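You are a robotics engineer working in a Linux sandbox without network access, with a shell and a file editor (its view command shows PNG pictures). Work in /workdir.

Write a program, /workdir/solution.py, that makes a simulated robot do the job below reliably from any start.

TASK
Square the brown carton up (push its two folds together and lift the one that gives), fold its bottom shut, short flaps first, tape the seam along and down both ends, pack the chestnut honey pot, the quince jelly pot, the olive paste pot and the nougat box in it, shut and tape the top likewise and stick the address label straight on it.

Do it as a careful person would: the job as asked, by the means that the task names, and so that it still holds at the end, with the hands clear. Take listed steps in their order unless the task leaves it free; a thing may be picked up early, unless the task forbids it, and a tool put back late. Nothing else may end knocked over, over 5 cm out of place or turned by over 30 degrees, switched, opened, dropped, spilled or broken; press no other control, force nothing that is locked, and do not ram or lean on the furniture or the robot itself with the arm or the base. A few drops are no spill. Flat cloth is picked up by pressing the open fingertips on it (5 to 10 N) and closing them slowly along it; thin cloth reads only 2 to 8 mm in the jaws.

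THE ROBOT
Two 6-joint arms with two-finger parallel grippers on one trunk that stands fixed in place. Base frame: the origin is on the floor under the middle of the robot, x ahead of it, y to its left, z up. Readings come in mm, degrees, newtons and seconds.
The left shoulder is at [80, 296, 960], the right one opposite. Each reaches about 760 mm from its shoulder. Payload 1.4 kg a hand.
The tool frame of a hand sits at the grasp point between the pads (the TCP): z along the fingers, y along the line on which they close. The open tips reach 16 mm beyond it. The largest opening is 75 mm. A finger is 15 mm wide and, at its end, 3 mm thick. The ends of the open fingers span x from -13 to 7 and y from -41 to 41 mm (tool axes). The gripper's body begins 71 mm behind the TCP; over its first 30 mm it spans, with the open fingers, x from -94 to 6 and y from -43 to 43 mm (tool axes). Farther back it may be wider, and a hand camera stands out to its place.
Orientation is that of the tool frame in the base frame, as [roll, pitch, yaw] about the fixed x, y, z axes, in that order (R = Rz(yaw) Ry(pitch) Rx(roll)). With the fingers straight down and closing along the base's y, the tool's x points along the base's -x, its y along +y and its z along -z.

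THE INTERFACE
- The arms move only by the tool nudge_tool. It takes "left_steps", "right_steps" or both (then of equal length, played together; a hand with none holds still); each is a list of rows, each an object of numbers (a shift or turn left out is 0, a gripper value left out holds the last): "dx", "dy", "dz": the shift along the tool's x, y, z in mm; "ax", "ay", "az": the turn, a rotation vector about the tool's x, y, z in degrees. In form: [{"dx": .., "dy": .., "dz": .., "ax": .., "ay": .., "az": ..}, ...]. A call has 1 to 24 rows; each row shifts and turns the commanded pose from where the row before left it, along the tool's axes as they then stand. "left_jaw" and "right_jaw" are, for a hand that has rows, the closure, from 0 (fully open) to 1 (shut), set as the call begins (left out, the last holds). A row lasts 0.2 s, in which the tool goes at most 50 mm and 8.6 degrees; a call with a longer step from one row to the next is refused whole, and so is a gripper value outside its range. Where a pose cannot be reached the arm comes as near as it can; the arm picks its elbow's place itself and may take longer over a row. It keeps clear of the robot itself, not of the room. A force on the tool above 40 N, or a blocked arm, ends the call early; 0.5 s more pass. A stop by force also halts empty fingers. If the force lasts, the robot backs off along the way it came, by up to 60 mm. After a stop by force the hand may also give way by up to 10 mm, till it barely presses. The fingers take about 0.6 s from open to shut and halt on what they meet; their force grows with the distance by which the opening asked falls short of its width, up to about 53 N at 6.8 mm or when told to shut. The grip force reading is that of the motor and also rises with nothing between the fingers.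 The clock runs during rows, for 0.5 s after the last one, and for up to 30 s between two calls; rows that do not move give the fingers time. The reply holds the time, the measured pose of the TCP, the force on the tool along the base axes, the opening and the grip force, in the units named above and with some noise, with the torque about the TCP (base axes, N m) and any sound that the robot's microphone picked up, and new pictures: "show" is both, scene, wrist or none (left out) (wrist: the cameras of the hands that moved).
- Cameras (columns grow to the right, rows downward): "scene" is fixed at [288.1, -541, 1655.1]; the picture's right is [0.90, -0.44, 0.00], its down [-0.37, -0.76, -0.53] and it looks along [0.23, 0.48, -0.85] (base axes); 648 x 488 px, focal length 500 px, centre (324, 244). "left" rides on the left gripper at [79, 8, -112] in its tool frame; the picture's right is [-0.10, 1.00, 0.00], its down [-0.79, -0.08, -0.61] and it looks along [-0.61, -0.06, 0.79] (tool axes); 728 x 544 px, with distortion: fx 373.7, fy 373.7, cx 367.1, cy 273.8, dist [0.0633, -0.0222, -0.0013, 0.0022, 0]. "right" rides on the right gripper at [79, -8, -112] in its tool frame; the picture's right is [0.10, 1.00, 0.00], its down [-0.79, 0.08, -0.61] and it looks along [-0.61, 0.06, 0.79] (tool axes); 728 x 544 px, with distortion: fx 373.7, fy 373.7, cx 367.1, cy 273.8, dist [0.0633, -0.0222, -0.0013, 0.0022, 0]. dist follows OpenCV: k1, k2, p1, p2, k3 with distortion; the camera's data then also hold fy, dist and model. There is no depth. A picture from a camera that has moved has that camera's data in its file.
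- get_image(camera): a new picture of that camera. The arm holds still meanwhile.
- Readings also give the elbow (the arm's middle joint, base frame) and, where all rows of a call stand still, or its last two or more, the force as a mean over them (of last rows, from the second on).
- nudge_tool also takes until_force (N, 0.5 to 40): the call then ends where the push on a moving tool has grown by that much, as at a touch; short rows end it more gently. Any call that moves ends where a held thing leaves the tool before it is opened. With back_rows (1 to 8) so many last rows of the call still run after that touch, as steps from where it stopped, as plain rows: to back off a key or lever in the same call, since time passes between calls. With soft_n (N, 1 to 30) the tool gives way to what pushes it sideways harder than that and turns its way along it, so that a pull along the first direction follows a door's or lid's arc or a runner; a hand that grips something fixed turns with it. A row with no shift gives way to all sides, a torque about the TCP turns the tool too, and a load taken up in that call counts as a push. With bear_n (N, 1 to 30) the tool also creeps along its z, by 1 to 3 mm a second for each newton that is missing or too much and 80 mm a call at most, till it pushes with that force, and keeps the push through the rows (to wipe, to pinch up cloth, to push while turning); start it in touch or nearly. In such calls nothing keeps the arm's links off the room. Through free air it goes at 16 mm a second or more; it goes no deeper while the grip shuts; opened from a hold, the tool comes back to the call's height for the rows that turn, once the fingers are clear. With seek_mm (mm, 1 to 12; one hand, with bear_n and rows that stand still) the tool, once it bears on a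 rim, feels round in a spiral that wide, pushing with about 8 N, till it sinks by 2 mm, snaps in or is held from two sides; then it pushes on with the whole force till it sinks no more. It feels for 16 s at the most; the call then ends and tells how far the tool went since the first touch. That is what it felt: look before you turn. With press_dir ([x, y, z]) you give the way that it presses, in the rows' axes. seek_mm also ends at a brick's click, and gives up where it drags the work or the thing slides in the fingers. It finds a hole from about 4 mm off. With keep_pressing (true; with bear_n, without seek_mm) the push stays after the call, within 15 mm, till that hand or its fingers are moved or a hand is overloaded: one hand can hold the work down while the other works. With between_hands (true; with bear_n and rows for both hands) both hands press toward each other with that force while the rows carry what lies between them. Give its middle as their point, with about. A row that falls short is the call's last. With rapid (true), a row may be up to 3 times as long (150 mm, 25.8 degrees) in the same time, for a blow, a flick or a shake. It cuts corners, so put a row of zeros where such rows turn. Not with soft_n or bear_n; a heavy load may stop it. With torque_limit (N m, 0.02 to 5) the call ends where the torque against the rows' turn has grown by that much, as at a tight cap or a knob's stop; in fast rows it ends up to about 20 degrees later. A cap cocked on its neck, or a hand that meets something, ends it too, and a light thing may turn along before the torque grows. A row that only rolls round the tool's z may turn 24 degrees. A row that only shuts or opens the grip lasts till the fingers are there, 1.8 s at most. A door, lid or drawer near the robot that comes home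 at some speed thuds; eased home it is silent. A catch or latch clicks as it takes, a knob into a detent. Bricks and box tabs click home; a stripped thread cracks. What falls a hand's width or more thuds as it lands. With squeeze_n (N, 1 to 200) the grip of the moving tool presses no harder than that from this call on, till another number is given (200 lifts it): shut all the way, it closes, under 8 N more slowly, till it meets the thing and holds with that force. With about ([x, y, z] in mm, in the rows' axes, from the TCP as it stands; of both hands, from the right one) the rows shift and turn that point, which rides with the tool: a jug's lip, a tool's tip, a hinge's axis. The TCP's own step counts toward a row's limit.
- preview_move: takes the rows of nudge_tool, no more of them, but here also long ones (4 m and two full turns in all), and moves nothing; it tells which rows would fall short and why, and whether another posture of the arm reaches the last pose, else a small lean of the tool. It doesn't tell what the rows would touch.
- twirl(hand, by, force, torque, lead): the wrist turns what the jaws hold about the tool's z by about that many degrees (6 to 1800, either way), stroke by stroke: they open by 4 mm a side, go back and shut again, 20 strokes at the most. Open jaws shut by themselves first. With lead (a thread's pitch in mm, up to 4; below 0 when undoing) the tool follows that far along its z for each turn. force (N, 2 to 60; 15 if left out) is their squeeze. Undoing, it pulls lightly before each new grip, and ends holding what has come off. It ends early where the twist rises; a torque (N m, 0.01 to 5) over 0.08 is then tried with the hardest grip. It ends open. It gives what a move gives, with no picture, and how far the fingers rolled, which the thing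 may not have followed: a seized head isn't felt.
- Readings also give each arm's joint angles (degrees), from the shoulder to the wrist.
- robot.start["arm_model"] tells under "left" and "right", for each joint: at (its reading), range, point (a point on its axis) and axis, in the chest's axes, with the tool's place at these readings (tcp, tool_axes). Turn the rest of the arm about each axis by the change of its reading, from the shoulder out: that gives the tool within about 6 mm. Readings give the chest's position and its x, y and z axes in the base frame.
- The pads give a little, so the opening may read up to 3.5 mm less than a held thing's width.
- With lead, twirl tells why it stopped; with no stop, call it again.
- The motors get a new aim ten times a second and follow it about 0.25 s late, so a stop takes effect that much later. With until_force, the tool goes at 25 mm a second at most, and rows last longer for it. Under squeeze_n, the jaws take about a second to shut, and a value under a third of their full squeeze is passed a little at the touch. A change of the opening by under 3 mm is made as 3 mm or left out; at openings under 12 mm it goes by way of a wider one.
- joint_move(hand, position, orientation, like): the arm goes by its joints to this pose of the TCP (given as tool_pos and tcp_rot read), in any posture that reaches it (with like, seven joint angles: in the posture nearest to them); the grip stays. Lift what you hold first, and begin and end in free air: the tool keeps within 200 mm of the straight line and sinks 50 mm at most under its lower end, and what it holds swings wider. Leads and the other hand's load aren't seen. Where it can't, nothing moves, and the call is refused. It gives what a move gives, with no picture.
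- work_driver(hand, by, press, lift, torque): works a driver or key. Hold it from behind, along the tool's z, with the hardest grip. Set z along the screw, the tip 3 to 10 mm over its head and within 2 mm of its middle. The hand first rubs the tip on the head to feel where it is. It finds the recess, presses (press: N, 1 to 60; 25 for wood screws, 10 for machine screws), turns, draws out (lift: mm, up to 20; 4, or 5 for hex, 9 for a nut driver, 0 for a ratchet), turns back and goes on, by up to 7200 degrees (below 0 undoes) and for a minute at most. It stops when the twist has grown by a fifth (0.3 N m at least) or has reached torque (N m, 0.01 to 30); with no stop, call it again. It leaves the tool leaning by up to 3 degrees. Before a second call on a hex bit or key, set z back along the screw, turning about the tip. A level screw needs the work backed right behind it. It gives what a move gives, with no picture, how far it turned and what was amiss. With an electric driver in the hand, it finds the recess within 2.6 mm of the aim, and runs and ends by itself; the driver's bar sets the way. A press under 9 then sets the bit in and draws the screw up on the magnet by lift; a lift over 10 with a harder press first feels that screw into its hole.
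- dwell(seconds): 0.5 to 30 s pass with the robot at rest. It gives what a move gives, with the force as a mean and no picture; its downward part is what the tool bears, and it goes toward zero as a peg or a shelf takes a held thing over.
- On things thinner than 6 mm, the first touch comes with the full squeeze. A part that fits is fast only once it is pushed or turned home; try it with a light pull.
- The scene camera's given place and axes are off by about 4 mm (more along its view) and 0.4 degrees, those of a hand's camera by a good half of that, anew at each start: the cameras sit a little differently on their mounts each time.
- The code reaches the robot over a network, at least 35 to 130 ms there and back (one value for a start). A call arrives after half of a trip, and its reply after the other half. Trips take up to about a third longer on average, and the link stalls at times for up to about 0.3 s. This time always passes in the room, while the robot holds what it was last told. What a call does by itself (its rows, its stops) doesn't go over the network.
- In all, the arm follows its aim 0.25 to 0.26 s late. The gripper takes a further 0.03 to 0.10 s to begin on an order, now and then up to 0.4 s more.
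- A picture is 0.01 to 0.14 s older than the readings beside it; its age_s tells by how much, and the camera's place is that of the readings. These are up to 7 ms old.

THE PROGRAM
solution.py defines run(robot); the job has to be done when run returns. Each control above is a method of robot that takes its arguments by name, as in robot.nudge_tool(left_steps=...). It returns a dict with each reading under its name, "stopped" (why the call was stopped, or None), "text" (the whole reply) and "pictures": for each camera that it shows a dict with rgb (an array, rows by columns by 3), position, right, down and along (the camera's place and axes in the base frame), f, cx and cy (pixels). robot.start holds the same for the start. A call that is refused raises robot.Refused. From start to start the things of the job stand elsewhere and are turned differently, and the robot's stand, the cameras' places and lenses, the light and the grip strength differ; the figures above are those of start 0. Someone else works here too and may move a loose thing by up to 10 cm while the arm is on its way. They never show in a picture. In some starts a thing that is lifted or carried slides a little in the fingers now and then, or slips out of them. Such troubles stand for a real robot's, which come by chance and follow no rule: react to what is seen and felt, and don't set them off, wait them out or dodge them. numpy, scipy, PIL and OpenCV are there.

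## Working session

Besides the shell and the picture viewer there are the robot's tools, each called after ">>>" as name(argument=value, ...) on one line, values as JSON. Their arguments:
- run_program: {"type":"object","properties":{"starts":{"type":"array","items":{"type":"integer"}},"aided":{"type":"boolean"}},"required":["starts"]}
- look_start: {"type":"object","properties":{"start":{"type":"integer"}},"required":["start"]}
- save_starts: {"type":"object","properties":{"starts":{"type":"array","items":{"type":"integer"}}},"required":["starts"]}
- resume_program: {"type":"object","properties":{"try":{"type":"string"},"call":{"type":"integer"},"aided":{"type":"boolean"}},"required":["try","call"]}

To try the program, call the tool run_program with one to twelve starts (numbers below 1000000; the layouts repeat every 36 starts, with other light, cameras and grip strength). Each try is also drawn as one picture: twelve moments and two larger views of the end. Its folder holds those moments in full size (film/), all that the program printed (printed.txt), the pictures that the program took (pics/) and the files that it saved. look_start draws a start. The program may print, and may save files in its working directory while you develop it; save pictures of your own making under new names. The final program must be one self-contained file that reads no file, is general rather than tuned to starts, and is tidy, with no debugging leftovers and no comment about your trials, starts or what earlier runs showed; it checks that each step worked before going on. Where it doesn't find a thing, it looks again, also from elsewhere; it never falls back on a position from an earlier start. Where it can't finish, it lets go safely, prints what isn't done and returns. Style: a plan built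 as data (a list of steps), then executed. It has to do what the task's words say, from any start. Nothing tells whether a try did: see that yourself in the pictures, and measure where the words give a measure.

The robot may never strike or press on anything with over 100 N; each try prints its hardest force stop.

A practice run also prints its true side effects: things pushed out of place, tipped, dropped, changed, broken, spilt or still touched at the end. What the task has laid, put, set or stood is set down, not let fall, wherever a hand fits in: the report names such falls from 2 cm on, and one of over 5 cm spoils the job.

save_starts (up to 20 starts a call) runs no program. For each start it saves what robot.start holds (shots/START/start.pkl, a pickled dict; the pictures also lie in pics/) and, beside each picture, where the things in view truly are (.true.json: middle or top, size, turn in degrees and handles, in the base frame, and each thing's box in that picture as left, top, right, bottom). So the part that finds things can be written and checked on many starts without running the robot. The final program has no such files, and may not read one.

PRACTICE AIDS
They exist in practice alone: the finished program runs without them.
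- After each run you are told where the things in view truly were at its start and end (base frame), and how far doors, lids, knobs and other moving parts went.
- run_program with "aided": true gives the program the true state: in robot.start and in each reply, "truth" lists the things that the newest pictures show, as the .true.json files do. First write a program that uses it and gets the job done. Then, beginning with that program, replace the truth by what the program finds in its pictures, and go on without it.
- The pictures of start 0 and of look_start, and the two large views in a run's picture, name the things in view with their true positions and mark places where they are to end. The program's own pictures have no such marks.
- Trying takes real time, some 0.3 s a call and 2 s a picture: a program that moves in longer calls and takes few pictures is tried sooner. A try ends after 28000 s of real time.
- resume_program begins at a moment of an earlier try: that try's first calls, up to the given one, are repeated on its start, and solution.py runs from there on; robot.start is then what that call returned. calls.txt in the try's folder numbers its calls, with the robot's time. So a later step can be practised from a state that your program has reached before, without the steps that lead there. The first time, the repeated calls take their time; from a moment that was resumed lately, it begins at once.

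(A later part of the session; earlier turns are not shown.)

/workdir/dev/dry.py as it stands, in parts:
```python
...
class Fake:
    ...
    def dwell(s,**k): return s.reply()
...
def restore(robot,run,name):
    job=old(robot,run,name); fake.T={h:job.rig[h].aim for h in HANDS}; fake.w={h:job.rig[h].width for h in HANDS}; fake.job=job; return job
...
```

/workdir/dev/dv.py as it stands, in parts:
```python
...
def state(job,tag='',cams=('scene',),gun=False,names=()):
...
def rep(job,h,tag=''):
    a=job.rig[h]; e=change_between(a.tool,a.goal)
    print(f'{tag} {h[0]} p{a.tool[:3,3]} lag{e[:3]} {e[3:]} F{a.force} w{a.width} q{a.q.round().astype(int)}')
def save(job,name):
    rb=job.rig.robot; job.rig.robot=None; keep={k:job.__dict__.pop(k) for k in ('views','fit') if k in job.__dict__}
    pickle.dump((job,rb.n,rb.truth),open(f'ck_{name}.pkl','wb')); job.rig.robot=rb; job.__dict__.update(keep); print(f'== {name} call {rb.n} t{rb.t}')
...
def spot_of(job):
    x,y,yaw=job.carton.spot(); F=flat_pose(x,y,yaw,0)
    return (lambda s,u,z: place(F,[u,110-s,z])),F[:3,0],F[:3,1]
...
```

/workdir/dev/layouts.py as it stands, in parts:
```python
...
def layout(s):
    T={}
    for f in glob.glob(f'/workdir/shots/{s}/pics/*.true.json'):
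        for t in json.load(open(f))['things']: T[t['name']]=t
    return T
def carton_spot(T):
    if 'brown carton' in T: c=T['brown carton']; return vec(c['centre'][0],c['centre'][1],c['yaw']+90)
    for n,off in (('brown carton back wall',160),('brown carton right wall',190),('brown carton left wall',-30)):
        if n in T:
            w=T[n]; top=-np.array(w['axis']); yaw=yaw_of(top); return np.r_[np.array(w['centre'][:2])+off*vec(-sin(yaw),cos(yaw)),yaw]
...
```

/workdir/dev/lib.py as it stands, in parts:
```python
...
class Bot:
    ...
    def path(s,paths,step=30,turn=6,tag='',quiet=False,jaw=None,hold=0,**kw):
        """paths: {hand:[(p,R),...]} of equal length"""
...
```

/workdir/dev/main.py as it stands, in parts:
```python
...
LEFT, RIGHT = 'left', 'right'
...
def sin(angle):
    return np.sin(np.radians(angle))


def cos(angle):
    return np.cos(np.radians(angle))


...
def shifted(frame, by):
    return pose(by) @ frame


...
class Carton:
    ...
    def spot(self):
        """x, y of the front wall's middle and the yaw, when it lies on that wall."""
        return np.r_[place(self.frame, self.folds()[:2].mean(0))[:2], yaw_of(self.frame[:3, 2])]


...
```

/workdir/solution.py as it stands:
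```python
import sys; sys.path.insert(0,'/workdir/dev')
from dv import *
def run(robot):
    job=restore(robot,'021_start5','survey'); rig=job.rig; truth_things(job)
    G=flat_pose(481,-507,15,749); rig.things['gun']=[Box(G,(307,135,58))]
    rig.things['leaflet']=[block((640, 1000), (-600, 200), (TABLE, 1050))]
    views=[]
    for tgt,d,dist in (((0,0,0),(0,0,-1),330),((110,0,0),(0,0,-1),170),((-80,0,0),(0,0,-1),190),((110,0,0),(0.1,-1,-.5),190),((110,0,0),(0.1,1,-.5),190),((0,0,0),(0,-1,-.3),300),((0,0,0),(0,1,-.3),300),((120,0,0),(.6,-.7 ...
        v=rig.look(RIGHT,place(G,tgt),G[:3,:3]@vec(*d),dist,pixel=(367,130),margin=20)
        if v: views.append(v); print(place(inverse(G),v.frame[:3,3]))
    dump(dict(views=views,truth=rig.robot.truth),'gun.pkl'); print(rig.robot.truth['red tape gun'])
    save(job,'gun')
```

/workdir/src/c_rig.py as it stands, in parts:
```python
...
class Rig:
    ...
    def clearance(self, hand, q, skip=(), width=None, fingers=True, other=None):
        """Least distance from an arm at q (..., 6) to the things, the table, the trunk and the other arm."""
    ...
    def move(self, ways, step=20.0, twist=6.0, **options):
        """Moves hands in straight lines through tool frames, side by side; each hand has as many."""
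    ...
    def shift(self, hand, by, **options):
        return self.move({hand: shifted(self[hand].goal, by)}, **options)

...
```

```bash
cd /workdir; cat src/b_vision.py src/d_carton.py src/e_job.py
```

```text
# ---------------------------------------------------------------- pictures

TABLE_TINT = vec(-0.23, -0.25)


def ramp(values, zero, one):
    return np.clip((values - zero) / (one - zero), 0, 1)


def log_colours(rgb):
    """Per pixel: log(red / green), log(blue / green), log(green)."""
    level = np.log(cv2.GaussianBlur(rgb.astype(np.float32), (0, 0), 0.8) + 4)
    return np.dstack([level[..., 0] - level[..., 1], level[..., 2] - level[..., 1], level[..., 1]])


def colour_cast(rgb):
    """A camera's colour cast and brightness, taken from the green table."""
    colours = log_colours(rgb)
    green = (colours[..., 0] < -0.05) & (colours[..., 1] < -0.1) & (colours[..., 2] > 3.8)
    if green.mean() < 0.01:
        return vec(0, 0, 4.8)
    return np.median(colours[green], 0) - np.r_[TABLE_TINT, 0]


COLOURS = {
    'table': lambda r, b, v: ramp(r, -0.04, -0.14) * ramp(b, 0, -0.1) * ramp(v, -1.3, -0.9),
    'card': lambda r, b, v: (np.minimum(ramp(r, -0.2, 0.17), ramp(b, -0.1, -0.32)) * ramp(r, 0.5, 0.36)
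                             * ramp(b, -0.85, -0.62) * ramp(v, -2.0, -1.3)),
    'red': lambda r, b, v: ramp(r, 0.1, 0.8) * ramp(b, -0.9, -0.55),
    'tape': lambda r, b, v: ramp(b, -0.45, -0.95) * ramp(r, 0.0, 0.25),
    'yellow': lambda r, b, v: np.minimum(ramp(r, -0.2, 0.1), ramp(b, -0.3, -0.55)),
    'white': lambda r, b, v: ramp(np.hypot(r, b), 0.3, 0.1) * ramp(v, -0.1, 0.4),
    'blue': lambda r, b, v: ramp(b - r, 0.15, 0.6),
    'dark': lambda r, b, v: ramp(v, -0.35, -0.8) * ramp(b, -0.25, -0.05) * ramp(b - r, 0.6, 0.4),
}


def camera_frame(picture):
    axes_given = np.array([picture['right'], picture['down'], picture['along']], float).T
    return pose(picture['position'], Rotation.from_matrix(axes_given).as_matrix())


def own_hand_parts(width):
    """Convex parts of the gripper in the tool frame."""
    fingers = [[(x, s * (width / 2 + y), z) for x, y, z in
                [(-13, 0, 14), (7, 0, 14), (-13, 4, 14), (7, 4, 14), (5, 0, -68), (5, 28, -68), (5, 28, -55),
                 (-92, 0, -68), (-92, 28, -68), (-92, 0, -55), (-92, 28, -55)]] for s in (-1, 1)]
    return [np.array(finger, float) for finger in fingers] + [block((-94, 8), (-46, 46), (-112, -61)).corners()]


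class View:
    """A picture free of distortion, with the camera's frame and the pixels that tell nothing."""

    def __init__(self, camera, picture, cast):
        self.camera, self.read = camera, camera_frame(picture)
        self.frame, self.q = self.read, None
        self.focal, self.centre = vec(picture['f'], picture.get('fy', picture['f'])), vec(picture['cx'], picture['cy'])
        self.rgb = np.ascontiguousarray(picture['rgb'])
        self.hidden = np.zeros(self.rgb.shape[:2], np.uint8)
        if 'dist' in picture:
            lens = np.array([[self.focal[0], 0, self.centre[0]], [0, self.focal[1], self.centre[1]], [0, 0, 1]])
            self.rgb = cv2.undistort(self.rgb, lens, np.array(picture['dist'], float))
            inside = cv2.undistort(255 - self.hidden, lens, np.array(picture['dist'], float))
            self.hidden = cv2.dilate((inside < 250).astype(np.uint8), np.ones((5, 5)))
        self.colours = log_colours(self.rgb) - cast.astype(np.float32)
        self.likeness = {}

    def like(self, colour):
        if colour not in self.likeness:
            self.likeness[colour] = COLOURS[colour](*np.moveaxis(self.colours, 2, 0)).astype(np.float32)
        return self.likeness[colour]

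    def local(self, points, frame=None):
        frame = self.frame if frame is None else frame
        return (np.asarray(points, float) - frame[:3, 3]) @ frame[:3, :3]

    def project(self, points, frame=None):
        local = self.local(points, frame)
        return local[..., :2] / np.maximum(local[..., 2:], 8) * self.focal + self.centre

    def ray(self, pixels):
        flat = (np.asarray(pixels, float) - self.centre) / self.focal
        return unit(np.concatenate([flat, np.ones(flat.shape[:-1] + (1,))], -1) @ self.frame[:3, :3].T)

    def on_level(self, pixels, z):
        ray = self.ray(pixels)
        return self.frame[:3, 3] + ray * (z - self.frame[2, 3]) / ray[..., 2:]

    def outline(self, parts, frame=None, grow=0):
        mask = np.zeros_like(self.hidden)
        for part in parts:
            if self.local(part, frame)[:, 2].max() > 8:
                hull = cv2.convexHull(np.clip(self.project(part, frame) * 8, -2e5, 2e5).astype(np.int32))
                cv2.fillConvexPoly(mask, hull, 1, shift=3)
        return cv2.dilate(mask, np.ones((2 * grow + 1,) * 2)) if grow else mask

    def hide_balls(self, middles, radii):
        for pixel, depth, radius in zip(self.project(middles), self.local(middles)[:, 2], radii):
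            if depth > radius + 20 and np.abs(pixel).max() < 3000:
                cv2.circle(self.hidden, tuple(int(p) for p in pixel), int((radius + 5) * self.focal[0] / depth), 1, -1)

    def at(self, image, pixels, outside=0.0, order=1):
        return map_coordinates(image, [pixels[..., 1], pixels[..., 0]], order=order, cval=outside)

    def sees(self, points):
        return (self.at(self.hidden, self.project(points), 1, 0) == 0) & (self.local(points)[..., 2] > 20)

    def sample(self, colour, points):
        """How much of the colour shows at these points; 0 where they can't be seen."""
        return self.at(self.like(colour), self.project(points)) * self.sees(points)


def rim_samples(view, frame, parts, hidden, gap):
    """Points along the outline of convex parts: (corner, corner, share), their pixels and outward normals."""
    corners, pairs, first = view.project(np.vstack(parts), frame), [], 0
    ahead = view.local(np.vstack(parts), frame)[:, 2] > 15
    for part in parts:
        hull = first + cv2.convexHull(corners[first:first + len(part)].astype(np.float32), returnPoints=False).ravel()
        if ahead[hull].all() and len(hull) > 2:
            pairs += list(zip(hull, np.roll(hull, -1)))
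        first += len(part)
    pairs = np.array(pairs, int).reshape(-1, 2)
    counts = np.clip(norm(corners[pairs[:, 1]] - corners[pairs[:, 0]]) / gap + 0.7, 0, 40).astype(int)
    a, b = np.repeat(pairs, counts, 0).T
    share = np.concatenate([(np.arange(n) + 0.5) / n for n in counts if n] or [[]])[:, None]
    points = np.vstack(parts)
    pixels = view.project(points[a] * (1 - share) + points[b] * share, frame)
    along = unit(corners[b] - corners[a])
    normals = np.c_[along[:, 1], -along[:, 0]]
    covered = view.outline(parts, frame)
    free = view.at(hidden, pixels, 1, 0) == 0
    for out in (1.6, 5):
        free &= view.at(covered, pixels + out * normals, 1, 0) == 0
    return a[free], b[free], share[free], pixels[free], normals[free]


def find_steps(view, image, hidden, pixels, normals, reach, width=3):
    """Where the image drops most along each normal: distance in pixels, and size of the drop."""
    steps = np.arange(-reach - width, reach + width + 1)
    lines = pixels[:, None] + steps[None, :, None] * normals[:, None]
    values, blind = view.at(image, lines), view.at(hidden, lines, 1, 0)
    count = 2 * reach + 1
    drop = sum(values[:, width - k:][:, :count] - values[:, width + k:][:, :count] for k in range(1, width + 1)) / width
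    drop[(blind[:, :count] + blind[:, 2 * width:]) > 0] = 0
    best = np.clip((drop * (1 - 0.3 * (steps[width:-width] / reach) ** 2)).argmax(1), 1, count - 2)
    before, peak, after = (drop[np.arange(len(best)), best + k] for k in (-1, 0, 1))
    return best - reach + np.clip(0.5 * (before - after) / np.minimum(before - 2 * peak + after, -1e-6), -1, 1), peak


class Fit:
    """Fits the outlines of a model to pictures.

    shape(values) gives {colour: convex parts}. Each camera may also lie a little off its frame. With
    sway, the cameras' frames depend on further unknowns: sway(view, extra) gives the frame.
    """

    def __init__(self, shape, guess, spread, views, reach=24, screens=(), sway=None, extra_spread=(), gap=12):
        self.shape, self.views, self.gap = shape, views, gap
        self.sway = sway or (lambda view, extra: view.frame)
        self.own, self.shared = len(guess), len(guess) + len(extra_spread)
        slack = [vec(.8, .8, .8, .12, .12, .12) if sway else vec(2.5, 2.5, 2.5, .5, .5, .5) for _ in views]
        self.prior = np.r_[guess, np.zeros(len(extra_spread) + 6 * len(views))]
        self.spread = np.concatenate([spread, extra_spread] + slack)
        self.all = self.prior.copy()
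        self.hidden = [view.hidden | view.outline(screens, grow=2) for view in views]
        for radius in [r for r in (48, 36, 24, 24, 16, 16, 10, 10, 6, 4, 4) if r <= reach]:
            self.improve(radius)
        self.values, self.extra = self.all[:self.own], self.all[self.own:self.shared]

    def frame(self, index, values=None):
        values = self.all if values is None else values
        return nudged(self.sway(self.views[index], values[self.own:self.shared]), values[self.shared + 6 * index:][:6])

    def improve(self, radius):
        tiny, unit_steps = 1e-3, np.eye(len(self.all))
        shapes = [self.shape(self.all[:self.own] + tiny * step[:self.own]) for step in unit_steps[:self.own]]
        shape, slopes, misses, looked = self.shape(self.all[:self.own]), [], [], 0
        for index, view in enumerate(self.views):
            frame = self.frame(index)
            others = [*range(self.own, self.shared), *range(self.shared + 6 * index, self.shared + 6 * index + 6)]
            frames = [self.frame(index, self.all + tiny * unit_steps[k]) for k in others]
            for colour, parts in shape.items():
                a, b, share, pixels, normals = rim_samples(view, frame, parts, self.hidden[index], self.gap)
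                miss, drop = find_steps(view, view.like(colour), self.hidden[index], pixels, normals, radius)
                good, looked = drop > 0.3, looked + len(a)

                def across(model, camera):
                    points = np.vstack(model[colour])
                    moved = view.project(points[a] * (1 - share) + points[b] * share, camera) - pixels
                    return (moved * normals).sum(1)[good] / tiny
                slope = np.zeros((good.sum(), len(self.all)))
                slope[:, :self.own] = np.transpose([across(model, frame) for model in shapes])
                slope[:, others] = np.transpose([across(shape, camera) for camera in frames])
                slopes.append(slope)
                misses.append(miss[good])
        slope, miss, scale = np.vstack(slopes), np.concatenate(misses), max(radius / 4, 0.9)
        change, stiffness = np.zeros(len(self.all)), self.spread ** -2.0
        for soften in (3, 1.5, 1, 1):
            weight = 1 / (1 + ((miss - slope @ change) / (scale * soften)) ** 2) / (2 * scale) ** 2
            system = slope.T @ (slope * weight[:, None]) + np.diag(stiffness)
            change = np.linalg.solve(system, slope.T @ (weight * miss) + stiffness * (self.prior - self.all))
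        self.all = self.all + change
        self.matched = int((np.abs(miss - slope @ change) < 2).sum())
        self.quality = self.matched / max(looked, 1)
        self.system, self.doubt = system, np.sqrt(np.diag(np.linalg.inv(system)))[:self.own]


# ---------------------------------------------------------------- the carton

LENGTH, WIDTH, CARD, FLAP = 220.0, 160.0, 3.5, 81.0
HINGE = (50.5, 47.0, 50.5, 47.0)
FRONT, LEFT_END, BACK, RIGHT_END = range(4)
BOTTOM, TOP = 0, 1
FLAT = 2.0


class Carton:
    """Own axes: x to its left end, y from front wall to back wall, z to its top, from the tube's middle.

    opened is the angle between front wall and left end; flaps[BOTTOM or TOP][wall] is 90 when shut.
    """

    def __init__(self, frame, opened=FLAT, flaps=None):
        self.frame, self.opened = frame, opened
        self.flaps = np.zeros((2, 4)) if flaps is None else np.array(flaps, float)

    @staticmethod
    def lying(x, y, yaw, opened=FLAT, flaps=None):
        """On its front wall, whose middle is at x, y; yaw is the way that its top points."""
        front = flat_pose(x, y, yaw, TABLE + CARD) @ pose(rotation=axes(X, Y))
        return Carton(front @ pose(vec(-cos(opened), sin(opened), 0) * WIDTH / 2), opened, flaps)

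    def folds(self):
        side = vec(-cos(self.opened), sin(self.opened), 0) * WIDTH
        front = np.array([-X, X]) * LENGTH / 2
        return np.vstack([front, front[::-1] + side]) - side / 2

    def boxes(self):
        """Four walls, four bottom flaps, four top flaps."""
        folds, walls, flaps = self.folds(), [], ([], [])
        for k in range(4):
            a, b = folds[k], folds[(k + 1) % 4]
            along = unit(b - a)
            out = np.cross(along, Z)
            middle = (a + b) / 2 + out * CARD / 2
            walls.append(Box(self.frame @ pose(middle, axes(Z, along)), (norm(b - a), CARD, 2 * HINGE[k])))
            for end, up in ((BOTTOM, -Z), (TOP, Z)):
                reach = up * cos(self.flaps[end, k]) - out * sin(self.flaps[end, k])
                frame = pose(middle + up * HINGE[k] + reach * FLAP / 2, axes(reach, along))
                flaps[end].append(Box(self.frame @ frame, (norm(b - a) - 6, CARD, FLAP)))
        return walls + flaps[BOTTOM] + flaps[TOP]

    def parts(self):
        return [box.corners() for box in self.boxes()]

    def spot(self):
        """x, y of the front wall's middle and the yaw, when it lies on that wall."""
        return np.r_[place(self.frame, self.folds()[:2].mean(0))[:2], yaw_of(self.frame[:3, 2])]


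def table_map(views, colour, z, cell=6.0):
    """A plan of the table: above 0 where the colour shows at height z, below 0 where bare table does."""
    xs, ys = np.arange(100, 900, cell), np.arange(-800, 550, cell)
    grid = np.stack([*np.meshgrid(xs, ys, indexing='ij'), np.full((len(xs), len(ys)), z)], -1)
    score = sum(view.sample(colour, grid) - view.sample('table', grid) for view in views)
    return grid, (score / np.maximum(sum(view.sees(grid).astype(int) for view in views), 1)).astype(np.float32)


def best_rectangle(grid, score, size, rim, yaws):
    """x, y, yaw and score of the rectangle that is fullest inside and emptiest around."""
    cell = grid[1, 0, 0] - grid[0, 0, 0]
    steps = np.arange(-(count := int((norm(size) / 2 + rim) / cell) + 1), count + 1) * cell
    offsets, best = np.stack(np.meshgrid(steps, steps, indexing='ij'), -1), (0, 0, 0, -np.inf)
    for yaw in yaws:
        out = (np.abs(offsets @ spin(2, yaw)[:2, :2]) - np.asarray(size) / 2).max(-1)
        inside, around = out < 0, (out > 0) & (out < rim)
        fits = cv2.filter2D(score, -1, (inside / inside.sum() - 0.6 * around / around.sum()).astype(np.float32),
                            borderType=cv2.BORDER_CONSTANT)
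        where = np.unravel_index(fits.argmax(), fits.shape)
        if fits[where] > best[3]:
            best = (*grid[where][:2], yaw, fits[where])
    return best


def flat_shape(values):
    return {'card': Carton.lying(*values).parts()}


def spot_flat_carton(views):
    """A first guess at where the flat carton lies; None if it does not show."""
    x, y, yaw, score = best_rectangle(*table_map(views, 'card', TABLE + 9), (262, 380), 30, range(-90, 90, 3))
    return vec(x - 80 * sin(yaw), y + 80 * cos(yaw), yaw) if score > 0.5 else None


def right_way_round(spot, views):
    """The flat carton's outline is the same both ways round; the slots between its flaps are not."""
    frame, darkness = flat_pose(*spot, TABLE + 11), []
    for slot in (-50, -110):
        points = place(frame, [[[s * x, slot + y, 0] for s in (-1, 1) for x in range(62, 124, 6)]
                               for y in range(-16, 17, 2)])
        depth = 0.0
        for view in views:
            seen = view.sees(points).all(0)
            if seen.sum() > 3:
                level = view.at(view.colours[..., 2], view.project(points))[:, seen].mean(1)
                depth += (np.median(level) - level.min()) * seen.sum()
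        darkness.append(depth)
    if darkness[0] >= darkness[1]:
        return spot
    return np.r_[place(frame, [0, -160, 0])[:2], wrap(spot[2] + 180)]


# ---------------------------------------------------------------- the job

class Job:
    def __init__(self, robot):
        self.rig = Rig(robot)
        self.carton = None

    def keep(self, carton):
        self.carton = carton
        self.rig.things['carton'] = carton.boxes()

    def survey(self):
        """Finds the flat carton and, from pictures of it, how far the joints are off their readings."""
        rig = self.rig
        rig.things['unknown'] = [block((170, 1000), (-800, 600), (TABLE, TABLE + 85)),
                                 block((640, 1000), (-600, 200), (TABLE, 1050))]
        for hand in HANDS:
            self.synchronise(hand)
        views = [rig.picture(hand) for hand in HANDS]
        for hand in HANDS:
            rig.park(hand)
        views.append(rig.picture('scene'))
        spot = spot_flat_carton(views)
        for y in (-150, -350, 50):
            if spot is None:
                views += filter(None, [rig.look(RIGHT if y < 0 else LEFT, vec(430, y, TABLE), X * 0.3 - Z, 420)])
                spot = spot_flat_carton(views)
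        if spot is None:
            raise Trouble('the flat carton is not to be seen')
        middle = Carton.lying(*spot).frame[:3, 3]
        for hand in HANDS:
            views += rig.tour(hand, middle, 8)
            rig.park(hand)
        spread = np.r_[ARM_SPREAD, ARM_SPREAD, SCENE_SPREAD]
        for _ in range(2):
            fit = Fit(flat_shape, spot, (30, 30, 6), views, 48, sway=rig.camera_pose, extra_spread=spread)
            for view in views:
                view.frame = rig.camera_pose(view, fit.extra)
            spot = right_way_round(fit.values, views)
            if norm(spot - fit.values) < 1:
                break
        if fit.quality < 0.5:
            raise Trouble('what was taken for the flat carton does not have its shape')
        for hand, errors in zip(HANDS, fit.extra[:-6].reshape(2, -1)):
            rig[hand].calibrate(errors)
        rig.scene_error = fit.extra[-6:]
        self.keep(Carton.lying(*spot))
        self.views, self.fit = views, fit

    def synchronise(self, hand):
        """Makes the commanded pose known by asking for the pose where the hand is."""
        arm = self.rig[hand]
        angles = Rotation.from_matrix(arm.aim[:3, :3]).as_euler('xyz', degrees=True)
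        try:
            arm.note(self.rig.robot.joint_move(hand=hand, position=arm.aim[:3, 3].tolist(), orientation=angles.tolist(),
                                               like=np.insert(solve(hand, arm.aim)[0], 2, 0).tolist()))
        except self.rig.robot.Refused:
            pass
```

```bash
cd /workdir; cat dev/dv.py dev/dry.py dev/layouts.py dev/build.py; cat runs/030_start5/solution.py
```

```text
"""development harness: checkpoints, logging"""
import sys, pickle, os, time, traceback, gzip
sys.path.insert(0,'/workdir/dev')
from main import *
import main
np.set_printoptions(precision=1,suppress=True,linewidth=220)
class Proxy:
    def __init__(s,r,n=0): s._r=r; s.n=n; s.start=r.start; s.Refused=r.Refused; s.truth={}; s.t=0; s.fresh={}
    def __getattr__(s,k):
        f=getattr(s._r,k)
        def g(**kw):
            r=f(**kw); s.n+=1; s.t=r.get('t',s.t)
            if r.get('truth'): s.fresh={t['name']:t for t in r['truth']}; s.truth.update(s.fresh)
            if r.get('stopped'): print(f'  STOP#{s.n}',r['stopped'][:110])
            for l in r.get('text','').split('\n'):
                if not l.startswith(('left_','right_','t:','chest','left joints','right joints','stopped','taken','force stops','stops so')) and l.strip() and 'stops so far' not in l: print(f'  #{s.n}',l[:150])
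            return r
        return g
def state(job,tag='',cams=('scene',),gun=False,names=()):
    rb=job.rig.robot; T={}; vs=[]
    for c in cams: vs.append(job.rig.picture(c)); T.update(rb.fresh)
    o=f'{tag} #{rb.n} |'
    for n,t in sorted(T.items(),key=lambda k:(k[0].split()[-2:],k[0])):
        if n=='brown carton': o+=f" C{[int(v) for v in t['centre']]} y{t['yaw']:.0f} t{t['tilt']}"
        elif 'flap' in n or 'wall' in n:
            if n.endswith(('right wall','back wall')) and 'brown carton left wall' in T: continue
            o+=' '+''.join(w[0] for w in n.split()[2:]).replace('bf','B').replace('tf','T')+f"{t['now']:.0f}"
        elif ('gun' in n and gun) or ('tape' in n and 'gun' not in n) or any(k in n for k in names): o+=f" {n[:10]}{t.get('centre')} y{t.get('yaw')} t{t.get('tilt')}"
    print(o); return vs
def rep(job,h,tag=''):
    a=job.rig[h]; e=change_between(a.tool,a.goal)
    print(f'{tag} {h[0]} p{a.tool[:3,3]} lag{e[:3]} {e[3:]} F{a.force} w{a.width} q{a.q.round().astype(int)}')
def save(job,name):
    rb=job.rig.robot; job.rig.robot=None; keep={k:job.__dict__.pop(k) for k in ('views','fit') if k in job.__dict__}
    pickle.dump((job,rb.n,rb.truth),open(f'ck_{name}.pkl','wb')); job.rig.robot=rb; job.__dict__.update(keep); print(f'== {name} call {rb.n} t{rb.t}')
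def restore(robot,run,name):
    job,n,truth=pickle.load(open(f'/workdir/runs/{run}/ck_{name}.pkl','rb')); job.rig.robot=Proxy(robot,n); job.rig.robot.truth=truth; return job
def begin(robot):
    rb=Proxy(robot); rb.truth={t['name']:t for t in robot.start.get('truth',[])}; return Job(rb)
def dump(obj,name):
    for v in obj.get('views',[]): v.likeness={}; v.colours=v.colours.astype(np.float16)
    pickle.dump(obj,open(name,'wb'))
    for v in obj.get('views',[]): v.colours=v.colours.astype(np.float32)
def undump(name):
    obj=pickle.load(open(name,'rb'))
    for v in obj.get('views',[]): v.colours=v.colours.astype(np.float32)
    return obj
def draw(view,parts=(),frame=None,col=(255,0,255),im=None,wire=False):
    if im is None:
        im=view.rgb[:,:,::-1].copy(); cv2.drawContours(im,cv2.findContours(view.hidden,1,1)[0],-1,(255,255,0),1)
    if wire:
        for p in parts: cv2.polylines(im,[cv2.convexHull(np.clip(view.project(p,frame)*8,-2e5,2e5).astype(np.int32))],True,col,1,shift=3)
    elif len(parts): cv2.drawContours(im,cv2.findContours(view.outline(parts,frame),1,1)[0],-1,col,1)
    return im
def truth_things(job):
    T=job.rig.robot.truth; job.rig.things.pop('unknown',None)
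    for n,t in T.items():
        if 'centre' in t and 'size' in t and 'carton' not in n and 'label' not in n.replace('label feeder','') and 'gun' not in n:
            job.rig.things[n]=[Box(flat_pose(*t['centre'][:2],t['yaw'],t['centre'][2]),t['size'])]
    print(list(job.rig.things))
def tip_pose(point,rotation): return pose(point-rotation@TIP,rotation)
def pad_pose(point,rotation,width,side): return pose(point-rotation@vec(-1,side*width/2,15),rotation)
def check(job,h,T,skip=('table','carton','other'),w=None):
    q,room=job.rig[h].reach(T); c=job.rig.clearance(h,q,skip=skip,width=w); print(h,q.round(),round(float(room)),round(float(c))); return room>0 and c>-3
def tilts(rig,n,z,spread,x=None):
    zz=unit(unit(z)+rig.random.normal(0,1,(n,3))*rig.random.uniform(0,spread,(n,1)))
    R=axes(zz,rig.random.normal(0,1,(n,3)) if x is None else np.broadcast_to(x,(n,3))+rig.random.normal(0,spread,(n,3)))
    return R,np.degrees(np.arccos(np.clip(zz@unit(z),-1,1)))
def spot_of(job):
    x,y,yaw=job.carton.spot(); F=flat_pose(x,y,yaw,0)
    return (lambda s,u,z: place(F,[u,110-s,z])),F[:3,0],F[:3,1]
def now(job,*names):
    T=job.rig.robot.truth; return [T.get('brown carton '+n,{}).get('now') for n in names]
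"""dry run of solution.py with an ideal robot and blank pictures"""
import sys; sys.path.insert(0,'/workdir/dev'); sys.path.insert(0,'/workdir')
import os; os.makedirs('/tmp/dry',exist_ok=True); os.chdir('/tmp/dry')
import dv
from dv import *
class Fake:
    Refused=KeyError; start={}
    def reply(s):
        r={'stopped':None,'text':'','t':0}
        for h in HANDS:
            r[h+'_tool_pos']=s.T[h][:3,3].tolist(); r[h+'_tcp_rot']=Rotation.from_matrix(s.T[h][:3,:3]).as_euler('xyz',degrees=True).tolist(); r[h+'_width']=s.w[h]; r[h+'_wrist_force']=[0,0,0]; r[h+'_gripper_force']=0
        return r
    def nudge_tool(s,**k):
        for h in HANDS:
            for r in k.get(h+'_steps',[]):
                d=vec(r['dx'],r['dy'],r['dz']); a=vec(r['ax'],r['ay'],r['az'])
                assert norm(d)<=50*(3 if k.get('rapid') else 1) and (norm(a)<=8.6*(3 if k.get('rapid') else 1) or norm(a[:2])<1e-3),r
                s.T[h]=s.T[h]@pose(d,turn(a))
            if h+'_jaw' in k: s.w[h]=75*(1-k[h+'_jaw'])
        return s.reply()
    def dwell(s,**k): return s.reply()
    def get_image(s,camera):
        p=dict(pickle.load(open('/workdir/shots/5/start.pkl','rb'))['pictures'][camera])
        if camera in HANDS:
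            F=s.T[camera]@s.job.rig[camera].given_mount; p.update(position=F[:3,3],right=F[:3,0],down=F[:3,1],along=F[:3,2]); p['rgb']=p['rgb']*0
        return {'pictures':{camera:p}}
fake=Fake(); old=dv.restore
def restore(robot,run,name):
    job=old(robot,run,name); fake.T={h:job.rig[h].aim for h in HANDS}; fake.w={h:job.rig[h].width for h in HANDS}; fake.job=job; return job
dv.restore=restore; dv.state=lambda job,tag='',cams=('scene',),**k:[job.rig.picture(c) for c in cams]; dv.rep=lambda *a,**k:None
class F2:
    def __init__(s,shape,guess,*a,**k): s.values=np.array(guess,float); s.quality=1; s.matched=100; s.doubt=s.values*0
dv.Fit=main.Fit=F2
main.Rig.touch=lambda s,ways,far,**k:(s.move({h:shifted(s[h].goal,w*far/2) for h,w in ways.items()}),list(ways))[1]
import solution; t=time.time(); solution.run(fake); print('DRY OK',round(time.time()-t,1))
from dv import *
import json,glob
def layout(s):
    T={}
    for f in glob.glob(f'/workdir/shots/{s}/pics/*.true.json'):
        for t in json.load(open(f))['things']: T[t['name']]=t
    return T
def carton_spot(T):
    if 'brown carton' in T: c=T['brown carton']; return vec(c['centre'][0],c['centre'][1],c['yaw']+90)
    for n,off in (('brown carton back wall',160),('brown carton right wall',190),('brown carton left wall',-30)):
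        if n in T:
            w=T[n]; top=-np.array(w['axis']); yaw=yaw_of(top); return np.r_[np.array(w['centre'][:2])+off*vec(-sin(yaw),cos(yaw)),yaw]
if __name__=='__main__':
    ims=[];S=0.26
    for s in range(36):
        T=layout(s); im=np.full((int(720*S),int(1250*S),3),255,np.uint8)
        px=lambda p:np.stack([(480-np.asarray(p)[...,1])*S,(840-np.asarray(p)[...,0])*S],-1).astype(np.int32)
        def poly(c,col): cv2.fillConvexPoly(im,cv2.convexHull(px(c)),col)
        for x in (200,400,600): cv2.line(im,tuple(px([x,480]).tolist()),tuple(px([x,-800]).tolist()),(220,220,220))
        for y in (300,0,-300): cv2.line(im,tuple(px([0,y]).tolist()),tuple(px([900,y]).tolist()),(220,220,220))
        poly(TRUNK[0].corners(),(90,90,90))
        sp=carton_spot(T)
        if sp is not None:
            for p in Carton.lying(*sp).parts(): poly(p,(90,160,210))
        for n,t in T.items():
            if 'size' in t and 'centre' in t and 'carton' not in n:
                col=(0,0,220) if 'gun' in n else (0,160,0) if 'pot' in n else (220,60,0) if 'noug' in n else (40,40,40) if 'feeder' in n else (200,200,200) if 'address' in n else (200,0,200)
                if 'pot' in n: cv2.circle(im,tuple(px(t['centre']).tolist()),int(26*S+.5),col,-1)
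                else: poly(Box(flat_pose(*t['centre'][:2],t['yaw']),t['size']).corners(),col)
        cv2.putText(im,str(s),(3,15),0,.55,(0,0,0)); cv2.rectangle(im,(0,0),im.shape[1::-1],(0,0,0)); ims.append(im)
    cv2.imwrite('/workdir/v/a.png',np.vstack([np.hstack(ims[i:i+6]) for i in range(0,36,6)]))
import glob
def build(out='/workdir/dev/main.py'):
    open(out,'w').write(''.join(open(f).read() for f in sorted(glob.glob('/workdir/src/[a-z]_*.py'))))
if __name__=='__main__': build()
import sys; sys.path.insert(0,'/workdir/dev')
from dv import *
def run(robot):
    job=restore(robot,'022_start5','dragged'); rig=job.rig
    rig.things['gun']=[Box(flat_pose(481,-507,15,749),(307,135,58))]
    P,t,l=spot_of(job); rig.shift(LEFT,Z*50)
    n=3000; tilt=rig.random.uniform(20,50,n); sw=rig.random.uniform(-25,25,n); sg=rig.random.choice([-1,1],n)
    d=spin(2,sw)@t; z=d*sin(tilt)[:,None]-Z*cos(tilt)[:,None]; R=axes(z,y=t*sg[:,None])
    low=np.stack([np.full(n,-1.),-sg*3.,np.full(n,15.)],1)
    at=lambda s,u,zz:pose(P(s,u,zz)-np.einsum('nij,nj->ni',R,low),R)
    W=np.stack([at(146,u,zz) for u,zz in ((-143,760),(-143,726.5),(-120,726.5))],1)
    x,y,yaw=job.carton.spot(); rig.things['sweep']=[block((-118,130),(-270,180),(770,890),flat_pose(x,y,yaw,0))]
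    k=rig.choose(LEFT,W,abs(tilt-42)+abs(sw),skip=('carton','table'),width=0); print(rig.chosen,tilt[k],sw[k],sg[k]); W=W[k]; del rig.things['sweep']
    rig.travel(LEFT,W[0],jaws={LEFT:0},margin=15); rig.move({LEFT:W[1]}); rig.settle({LEFT:W[1]},1)
    rig.shift(LEFT,t*23,step=6)
    rig.shift(LEFT,-Z*14,step=3); rep(job,LEFT,'pin'); print(place(rig[LEFT].tool,low[k]))
    v=rig.look(RIGHT,P(300,-40,730),-Z,300)
    f=Fit(flat_shape,job.carton.spot()+np.r_[t[:2]*10,0],(10,10,4),[v],24); print(f.values,f.quality)
    job.keep(Carton.lying(*f.values)); save(job,'pinned')
    P,t,l=spot_of(job)
    tilt=rig.random.uniform(10,50,n); sw=rig.random.uniform(-50,35,n)
    d=spin(2,sw)@l; z=d*sin(tilt)[:,None]-Z*cos(tilt)[:,None]; R=axes(z,y=l*sg[:,None]); 
    W=np.stack([at(s,-100,zz) for s,zz in ((395,760),(395,723),(377,723),(220,865),(150,850))],1)
    k=rig.choose(RIGHT,W,abs(tilt-40)+.3*abs(sw),skip=('carton','table'),width=0); print(rig.chosen,tilt[k],sw[k],sg[k]); W=W[k]
    rig.travel(RIGHT,W[0],jaws={RIGHT:0},margin=15); rig.move({RIGHT:W[1]}); rig.settle({RIGHT:W[1]},1); rep(job,RIGHT,'low')
    rig.shift(RIGHT,l*8); print(rig.touch({RIGHT:l},30)); rep(job,RIGHT,'in'); save(job,'atfold')
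    G=rig[RIGHT].goal
    for phi in (0,5,10,20,35,55,75,90):
        rig.move({RIGHT:shifted(G,l*(160*(1-cos(phi))+12*cos(phi))+Z*(160*sin(phi)-phi*.1))},step=6); rep(job,RIGHT,str(phi)); state(job,str(phi))
    rep(job,LEFT); save(job,'raised')
```

View /workdir/start0/pics/000_scene.png

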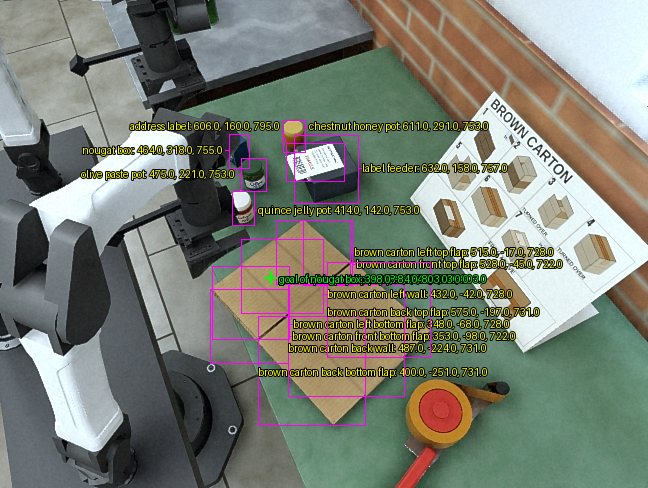

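```bash
cd /workdir; cat > solution.py <<'E'
import sys; sys.path.insert(0,'/workdir/dev')
from dv import *
def run(robot):
    job=restore(robot,'030_start5','raised'); rig=job.rig
    P,t,l=spot_of(job); print(job.carton.spot())
    GL,GR=rig[LEFT].goal,rig[RIGHT].goal
    rep(job,LEFT); rep(job,RIGHT)
    rig.move({LEFT:shifted(GL,-l*30),RIGHT:shifted(GR,-l*30)},step=5); state(job,'s')
    for phi in (105,120,135):
        rig.move({LEFT:shifted(GL,l*(-30+130*cos(phi))),RIGHT:shifted(GR,l*(-30-30*cos(phi))+Z*(160*sin(phi)-160+10*cos(phi)))},step=5)
        rep(job,LEFT); rep(job,RIGHT); state(job,str(phi)); print(rig.clearance(LEFT,rig[LEFT].q,skip=('table','carton')))
    rig.robot.dwell(seconds=15); state(job,'held'); save(job,'over')
    G=rig[RIGHT].goal
    for phi in (115,95,75,60):
        rig.move({RIGHT:shifted(G,l*(160*(cos(135)-cos(phi)))+Z*(160*sin(phi)-160*sin(135)))},step=8); state(job,str(phi))
    rig.shift(RIGHT,-l*20+Z*30); rig.robot.dwell(seconds=10); state(job,'free'); save(job,'square')
E
python dev/dry.py 2>&1 | tail -12
```

```text
[440.7 -80.    4.8]
Traceback (most recent call last):
  File "/workdir/dev/dry.py", line 35, in <module>
    import solution; t=time.time(); solution.run(fake); print('DRY OK',round(time.time()-t,1))
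                                    ~~~~~~~~~~~~^^^^^^
  File "/workdir/solution.py", line 10, in run
    rig.move({LEFT:shifted(GL,l*(-30+130*cos(phi))),RIGHT:shifted(GR,l*(-30-30*cos(phi))+Z*(160*sin(phi)-160+10*cos(phi)))},step=5)
    ~~~~~~~~^^^^^^^^^^^^^^^^^^^^^^^^^^^^^^^^^^^^^^^^^^^^^^^^^^^^^^^^^^^^^^^^^^^^^^^^^^^^^^^^^^^^^^^^^^^^^^^^^^^^^^^^^^^^^^^^^^^^^^^
  File "/workdir/dev/main.py", line 693, in move
    raise Trouble(f'the {hand} hand does not reach {frames[hand][room.argmin()][:3, 3].round()}')
main.Trouble: the left hand does not reach [ 314. -195.  724.]
```

>>> resume_program(try="030_start5", call=93, aided=true)

```text
start 5: the program crashed; ended at 134 s after 2 calls; force stops 0; side effects: pacco front bottom is still touched; pacco right bottom is still touched; picture: runs/035_start5/film.png
truly, at the start (base frame, mm): brown carton middle [368.0, -72.0, 722.0], turned -85.0 degrees; chestnut honey pot middle [424.0, 147.0, 753.0], turned -100.0 degrees; brown carton inside top [324.0, -76.0, 803.0], turned -85.0 degrees; quince jelly pot middle [435.0, 317.0, 753.0], turned -91.0 degrees; olive paste pot middle [496.0, 233.0, 753.0], turned 62.0 degrees; nougat box middle [328.0, 273.0, 755.0], turned -130.0 degrees; address label middle [591.0, 113.0, 795.0], turned -116.0 degrees; brown carton left bottom flap middle [279.0, -49.0, 728.0], turned to 0.0 degrees (shut 90.0, open 0.0); brown carton front bottom flap middle [277.0, -79.0, 722.0], turned to 0.0 degrees (shut 90.0, open 0.0); brown carton left wall middle [366.0, -42.0, 728.0], turned to 2.0 degrees (shut 90.0, open 0.0); brown carton left top flap middle [453.0, -35.0, 728.0], turned to 0.0 degrees (shut 90.0, open 0.0); brown carton back bottom flap middle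 [290.0, -239.0, 731.0], turned to 0.0 degrees (shut 90.0, open 0.0); brown carton front top flap middle [459.0, -65.0, 722.0], turned to 0.0 degrees (shut 90.0, open 0.0); brown carton back wall middle [381.0, -232.0, 731.0], turned to 178.0 degrees (shut 90.0, open 0.0); brown carton right bottom flap middle [296.0, -269.0, 725.0], turned to -0.0 degrees (shut 90.0, open 0.0); brown carton right wall middle [383.0, -262.0, 725.0], turned to 2.0 degrees (shut 90.0, open 0.0)
truly, at the end (base frame, mm): brown carton middle [457.0, -68.0, 723.0], turned -84.0 degrees; chestnut honey pot middle [424.0, 147.0, 753.0], turned -100.0 degrees; quince jelly pot middle [435.0, 317.0, 753.0], turned -91.0 degrees; olive paste pot middle [496.0, 233.0, 753.0], turned 62.0 degrees; nougat box middle [328.0, 273.0, 755.0], turned -130.0 degrees; address label middle [591.0, 113.0, 795.0], turned -116.0 degrees; brown carton front bottom flap middle [366.0, -78.0, 723.0], turned to 0.0 degrees (shut 90.0, open 0.0); brown carton right bottom flap middle [384.0, -201.0, 805.0], turned to 3.6 degrees (shut 90.0, open 0.0); brown carton back bottom flap middle [369.0, -107.0, 884.0], turned to -0.3 degrees (shut 90.0, open 0.0); brown carton right wall middle [471.0, -193.0, 804.0], turned to 79.0 degrees (shut 90.0, open 0.0); brown carton back wall middle [460.0, -97.0, 884.0], turned to 101.0 degrees (shut 90.0, open 0.0); brown carton left bottom flap middle [359.0, 19.0, 803.0], turned to 0.1 degrees (shut 90.0, open 0.0); brown carton right top flap middle [558.0, -184.0, 804.0], turned to -0.0 degrees (shut 90.0, open 0.0); brown carton back top flap middle [551.0, -86.0, 884.0], turned to 0.0 degrees (shut 90.0, open 0.0); brown carton front top flap middle [547.0, -58.0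, 723.0], turned to 0.0 degrees (shut 90.0, open 0.0); red tape gun middle [481.0, -507.0, 749.0], turned 15.0 degrees
truly, parts that move: brown carton left bottom flap turns from 90 (shut) to 0 (open) degrees: 0 at the start, 0 to 0.1 on the way, 0.1 at the end; brown carton front bottom flap turns from 90 (shut) to 0 (open) degrees: 0 at the start, 0 to 1.2 on the way, 0 at the end; brown carton left wall turns from 90 (shut) to 0 (open) degrees: 2 at the start, 2 to 2 on the way, 2 at the end; brown carton left top flap turns from 90 (shut) to 0 (open) degrees: 0 at the start, 0 to 0 on the way, 0 at the end; brown carton back bottom flap turns from 90 (shut) to 0 (open) degrees: 0 at the start, -0.3 to 0 on the way, -0.3 at the end; brown carton front top flap turns from 90 (shut) to 0 (open) degrees: 0 at the start, 0 to 0 on the way, 0 at the end; brown carton back wall turns from 90 (shut) to 0 (open) degrees: 178 at the start, 91.7 to 178 on the way, 101 at the end; brown carton right bottom flap turns from 90 (shut) to 0 (open) degrees: -0 at the start, -0 to 3.9 on the way, 3.6 at the end
[440.7 -80.    4.8]
 l p[ 312.5 -126.   734.2] lag[-3.4 -5.4 -9.8] [-2.   2.1 -0.4] F[-0.7  0.8  7.2] w0.0 q[ 70  64  72  30 124 -14]
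 r p[ 350.2 -198.2  884.9] lag[0.2 6.1 2.9] [ 1.8  0.1 -0.8] F[-0.7 -3.1 -2.1] w0.0 q[ 11  23 102  60  73   5]
s #95 | bw101 bB-0 fB0 lB0 rB4 C[457, -68, 723] y-84 t1 rw79 bT0 fT0 rT-0
Traceback (most recent call last):
  File "solution.py", line 10, in run
    rig.move({LEFT:shifted(GL,l*(-30+130*cos(phi))),RIGHT:shifted(GR,l*(-30-30*cos(phi))+Z*(160*sin(phi)-160+10*cos(phi)))},step=5)
    ~~~~~~~~^^^^^^^^^^^^^^^^^^^^^^^^^^^^^^^^^^^^^^^^^^^^^^^^^^^^^^^^^^^^^^^^^^^^^^^^^^^^^^^^^^^^^^^^^^^^^^^^^^^^^^^^^^^^^^^^^^^^^^^
  File "/workdir/dev/main.py", line 693, in move
    raise Trouble(f'the {hand} hand does not reach {frames[hand][room.argmin()][:3, 3].round()}')
main.Trouble: the left hand does not reach [ 314. -195.  724.]
```

```bash
cd /workdir; cat > /tmp/l.py <<'E'
import sys; sys.path.insert(0,'/workdir/dev')
from layouts import *
for s in range(36):
    T=layout(s); sp=carton_spot(T)
    o=f'{s:2d} C{sp.round().astype(int)}'
    for k,n in (('h','honey'),('q','quince'),('o','olive'),('n','nougat'),('F','feeder'),('G','gun')):
        m=[t for nn,t in T.items() if n in nn and 'goal' not in nn]
        o+=f" {k}{int(m[0]['centre'][0])},{int(m[0]['centre'][1])}" if m else f' {k}-'
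    print(o)
E
python /tmp/l.py; cd dev; python layouts.py
```

```text
 0 C[441 -71  17] h611,291 q414,142 o475,221 n464,318 F632,158 G-
 1 C[495 -92 -10] h374,275 q401,184 o483,114 n586,194 F- G-
 2 C[ 445 -230    0] h449,18 q357,73 o455,130 n476,-73 F- G-
 3 C[ 395 -130    0] h265,113 q318,222 o236,199 n408,201 F536,90 G-
 4 C[ 395 -130    0] h315,32 q565,-26 o422,35 n525,195 F- G-
 5 C[368 -72   5] h424,147 q435,317 o496,233 n328,273 F- G-
 6 C[414 -73   7] h348,302 q247,133 o396,142 n561,283 F540,141 G-
 7 C[ 444 -202   16] h536,222 q382,85 o435,-12 n482,79 F- G-
 8 C[449 -50  13] h427,157 q399,242 o341,353 n469,353 F- G-
 9 C[ 485 -195    7] h324,11 q305,96 o445,73 n329,194 F646,-4 G-
10 C[374 -22  -1] h293,144 q207,88 o396,371 n235,240 F506,184 G-
11 C[326 -43  19] h355,233 q348,328 o438,159 n271,182 F587,133 G-
12 C[ 422 -163  -14] h319,197 q464,57 o332,16 n420,153 F- G-
13 C[ 400 -224  -11] h366,-6 q385,82 o391,177 n553,198 F596,51 G-
14 C[443 -60  -4] h357,109 q325,215 o468,110 n519,302 F- G-
15 C[ 401 -194   82] h467,214 q451,136 o319,56 n392,-14 F- G-
16 C[395 -80   0] h267,96 q233,205 o434,72 n309,282 F- G-
17 C[ 471 -125    5] h264,69 q351,48 o434,50 n321,197 F579,104 G-
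18 C[395 -80   0] h276,85 q301,277 o395,105 n421,172 F- G-
19 C[ 398 -171  -10] h- q351,69 o232,-6 n356,156 F514,49 G-
20 C[ 495 -130    0] h418,154 q498,28 o523,241 n395,62 F636,90 G-
21 C[ 474 -200    0] h474,5 q408,116 o479,195 n374,189 F636,40 G-
22 C[ 471 -181  -15] h499,27 q413,107 o599,177 n459,202 F- G-
23 C[ 446 -173   28] h329,132 q316,38 o471,12 n505,132 F- G-
24 C[ 301 -122   -8] h230,46 q258,206 o371,58 n344,169 F- G-
25 C[ 359 -144   11] h252,53 q253,137 o404,35 n412,217 F538,85 G-
26 C[487 -55  15] h416,159 q368,299 o546,292 n523,172 F- G-
27 C[ 444 -172    7] h328,14 q330,103 o483,23 n471,157 F- G-
28 C[467 -48   3] h273,233 q283,378 o415,138 n408,242 F559,189 G-
29 C[ 442 -141  -14] h441,118 q336,85 o440,236 n340,286 F- G-
30 C[485 -49  14] h413,235 q517,216 o507,300 n525,130 F- G-
31 C[ 395 -130    0] h306,104 q310,218 o472,220 n395,108 F536,90 G-
32 C[ 399 -138   -5] h439,136 q343,71 o458,25 n484,252 F- G-
33 C[ 445 -180    0] h295,-5 q359,137 o467,-20 n470,124 F- G-
34 C[ 454 -152  -15] h303,65 q389,290 o431,62 n448,179 F- G-
35 C[ 469 -167    1] h572,221 q439,244 o424,87 n511,75 F- G-
```

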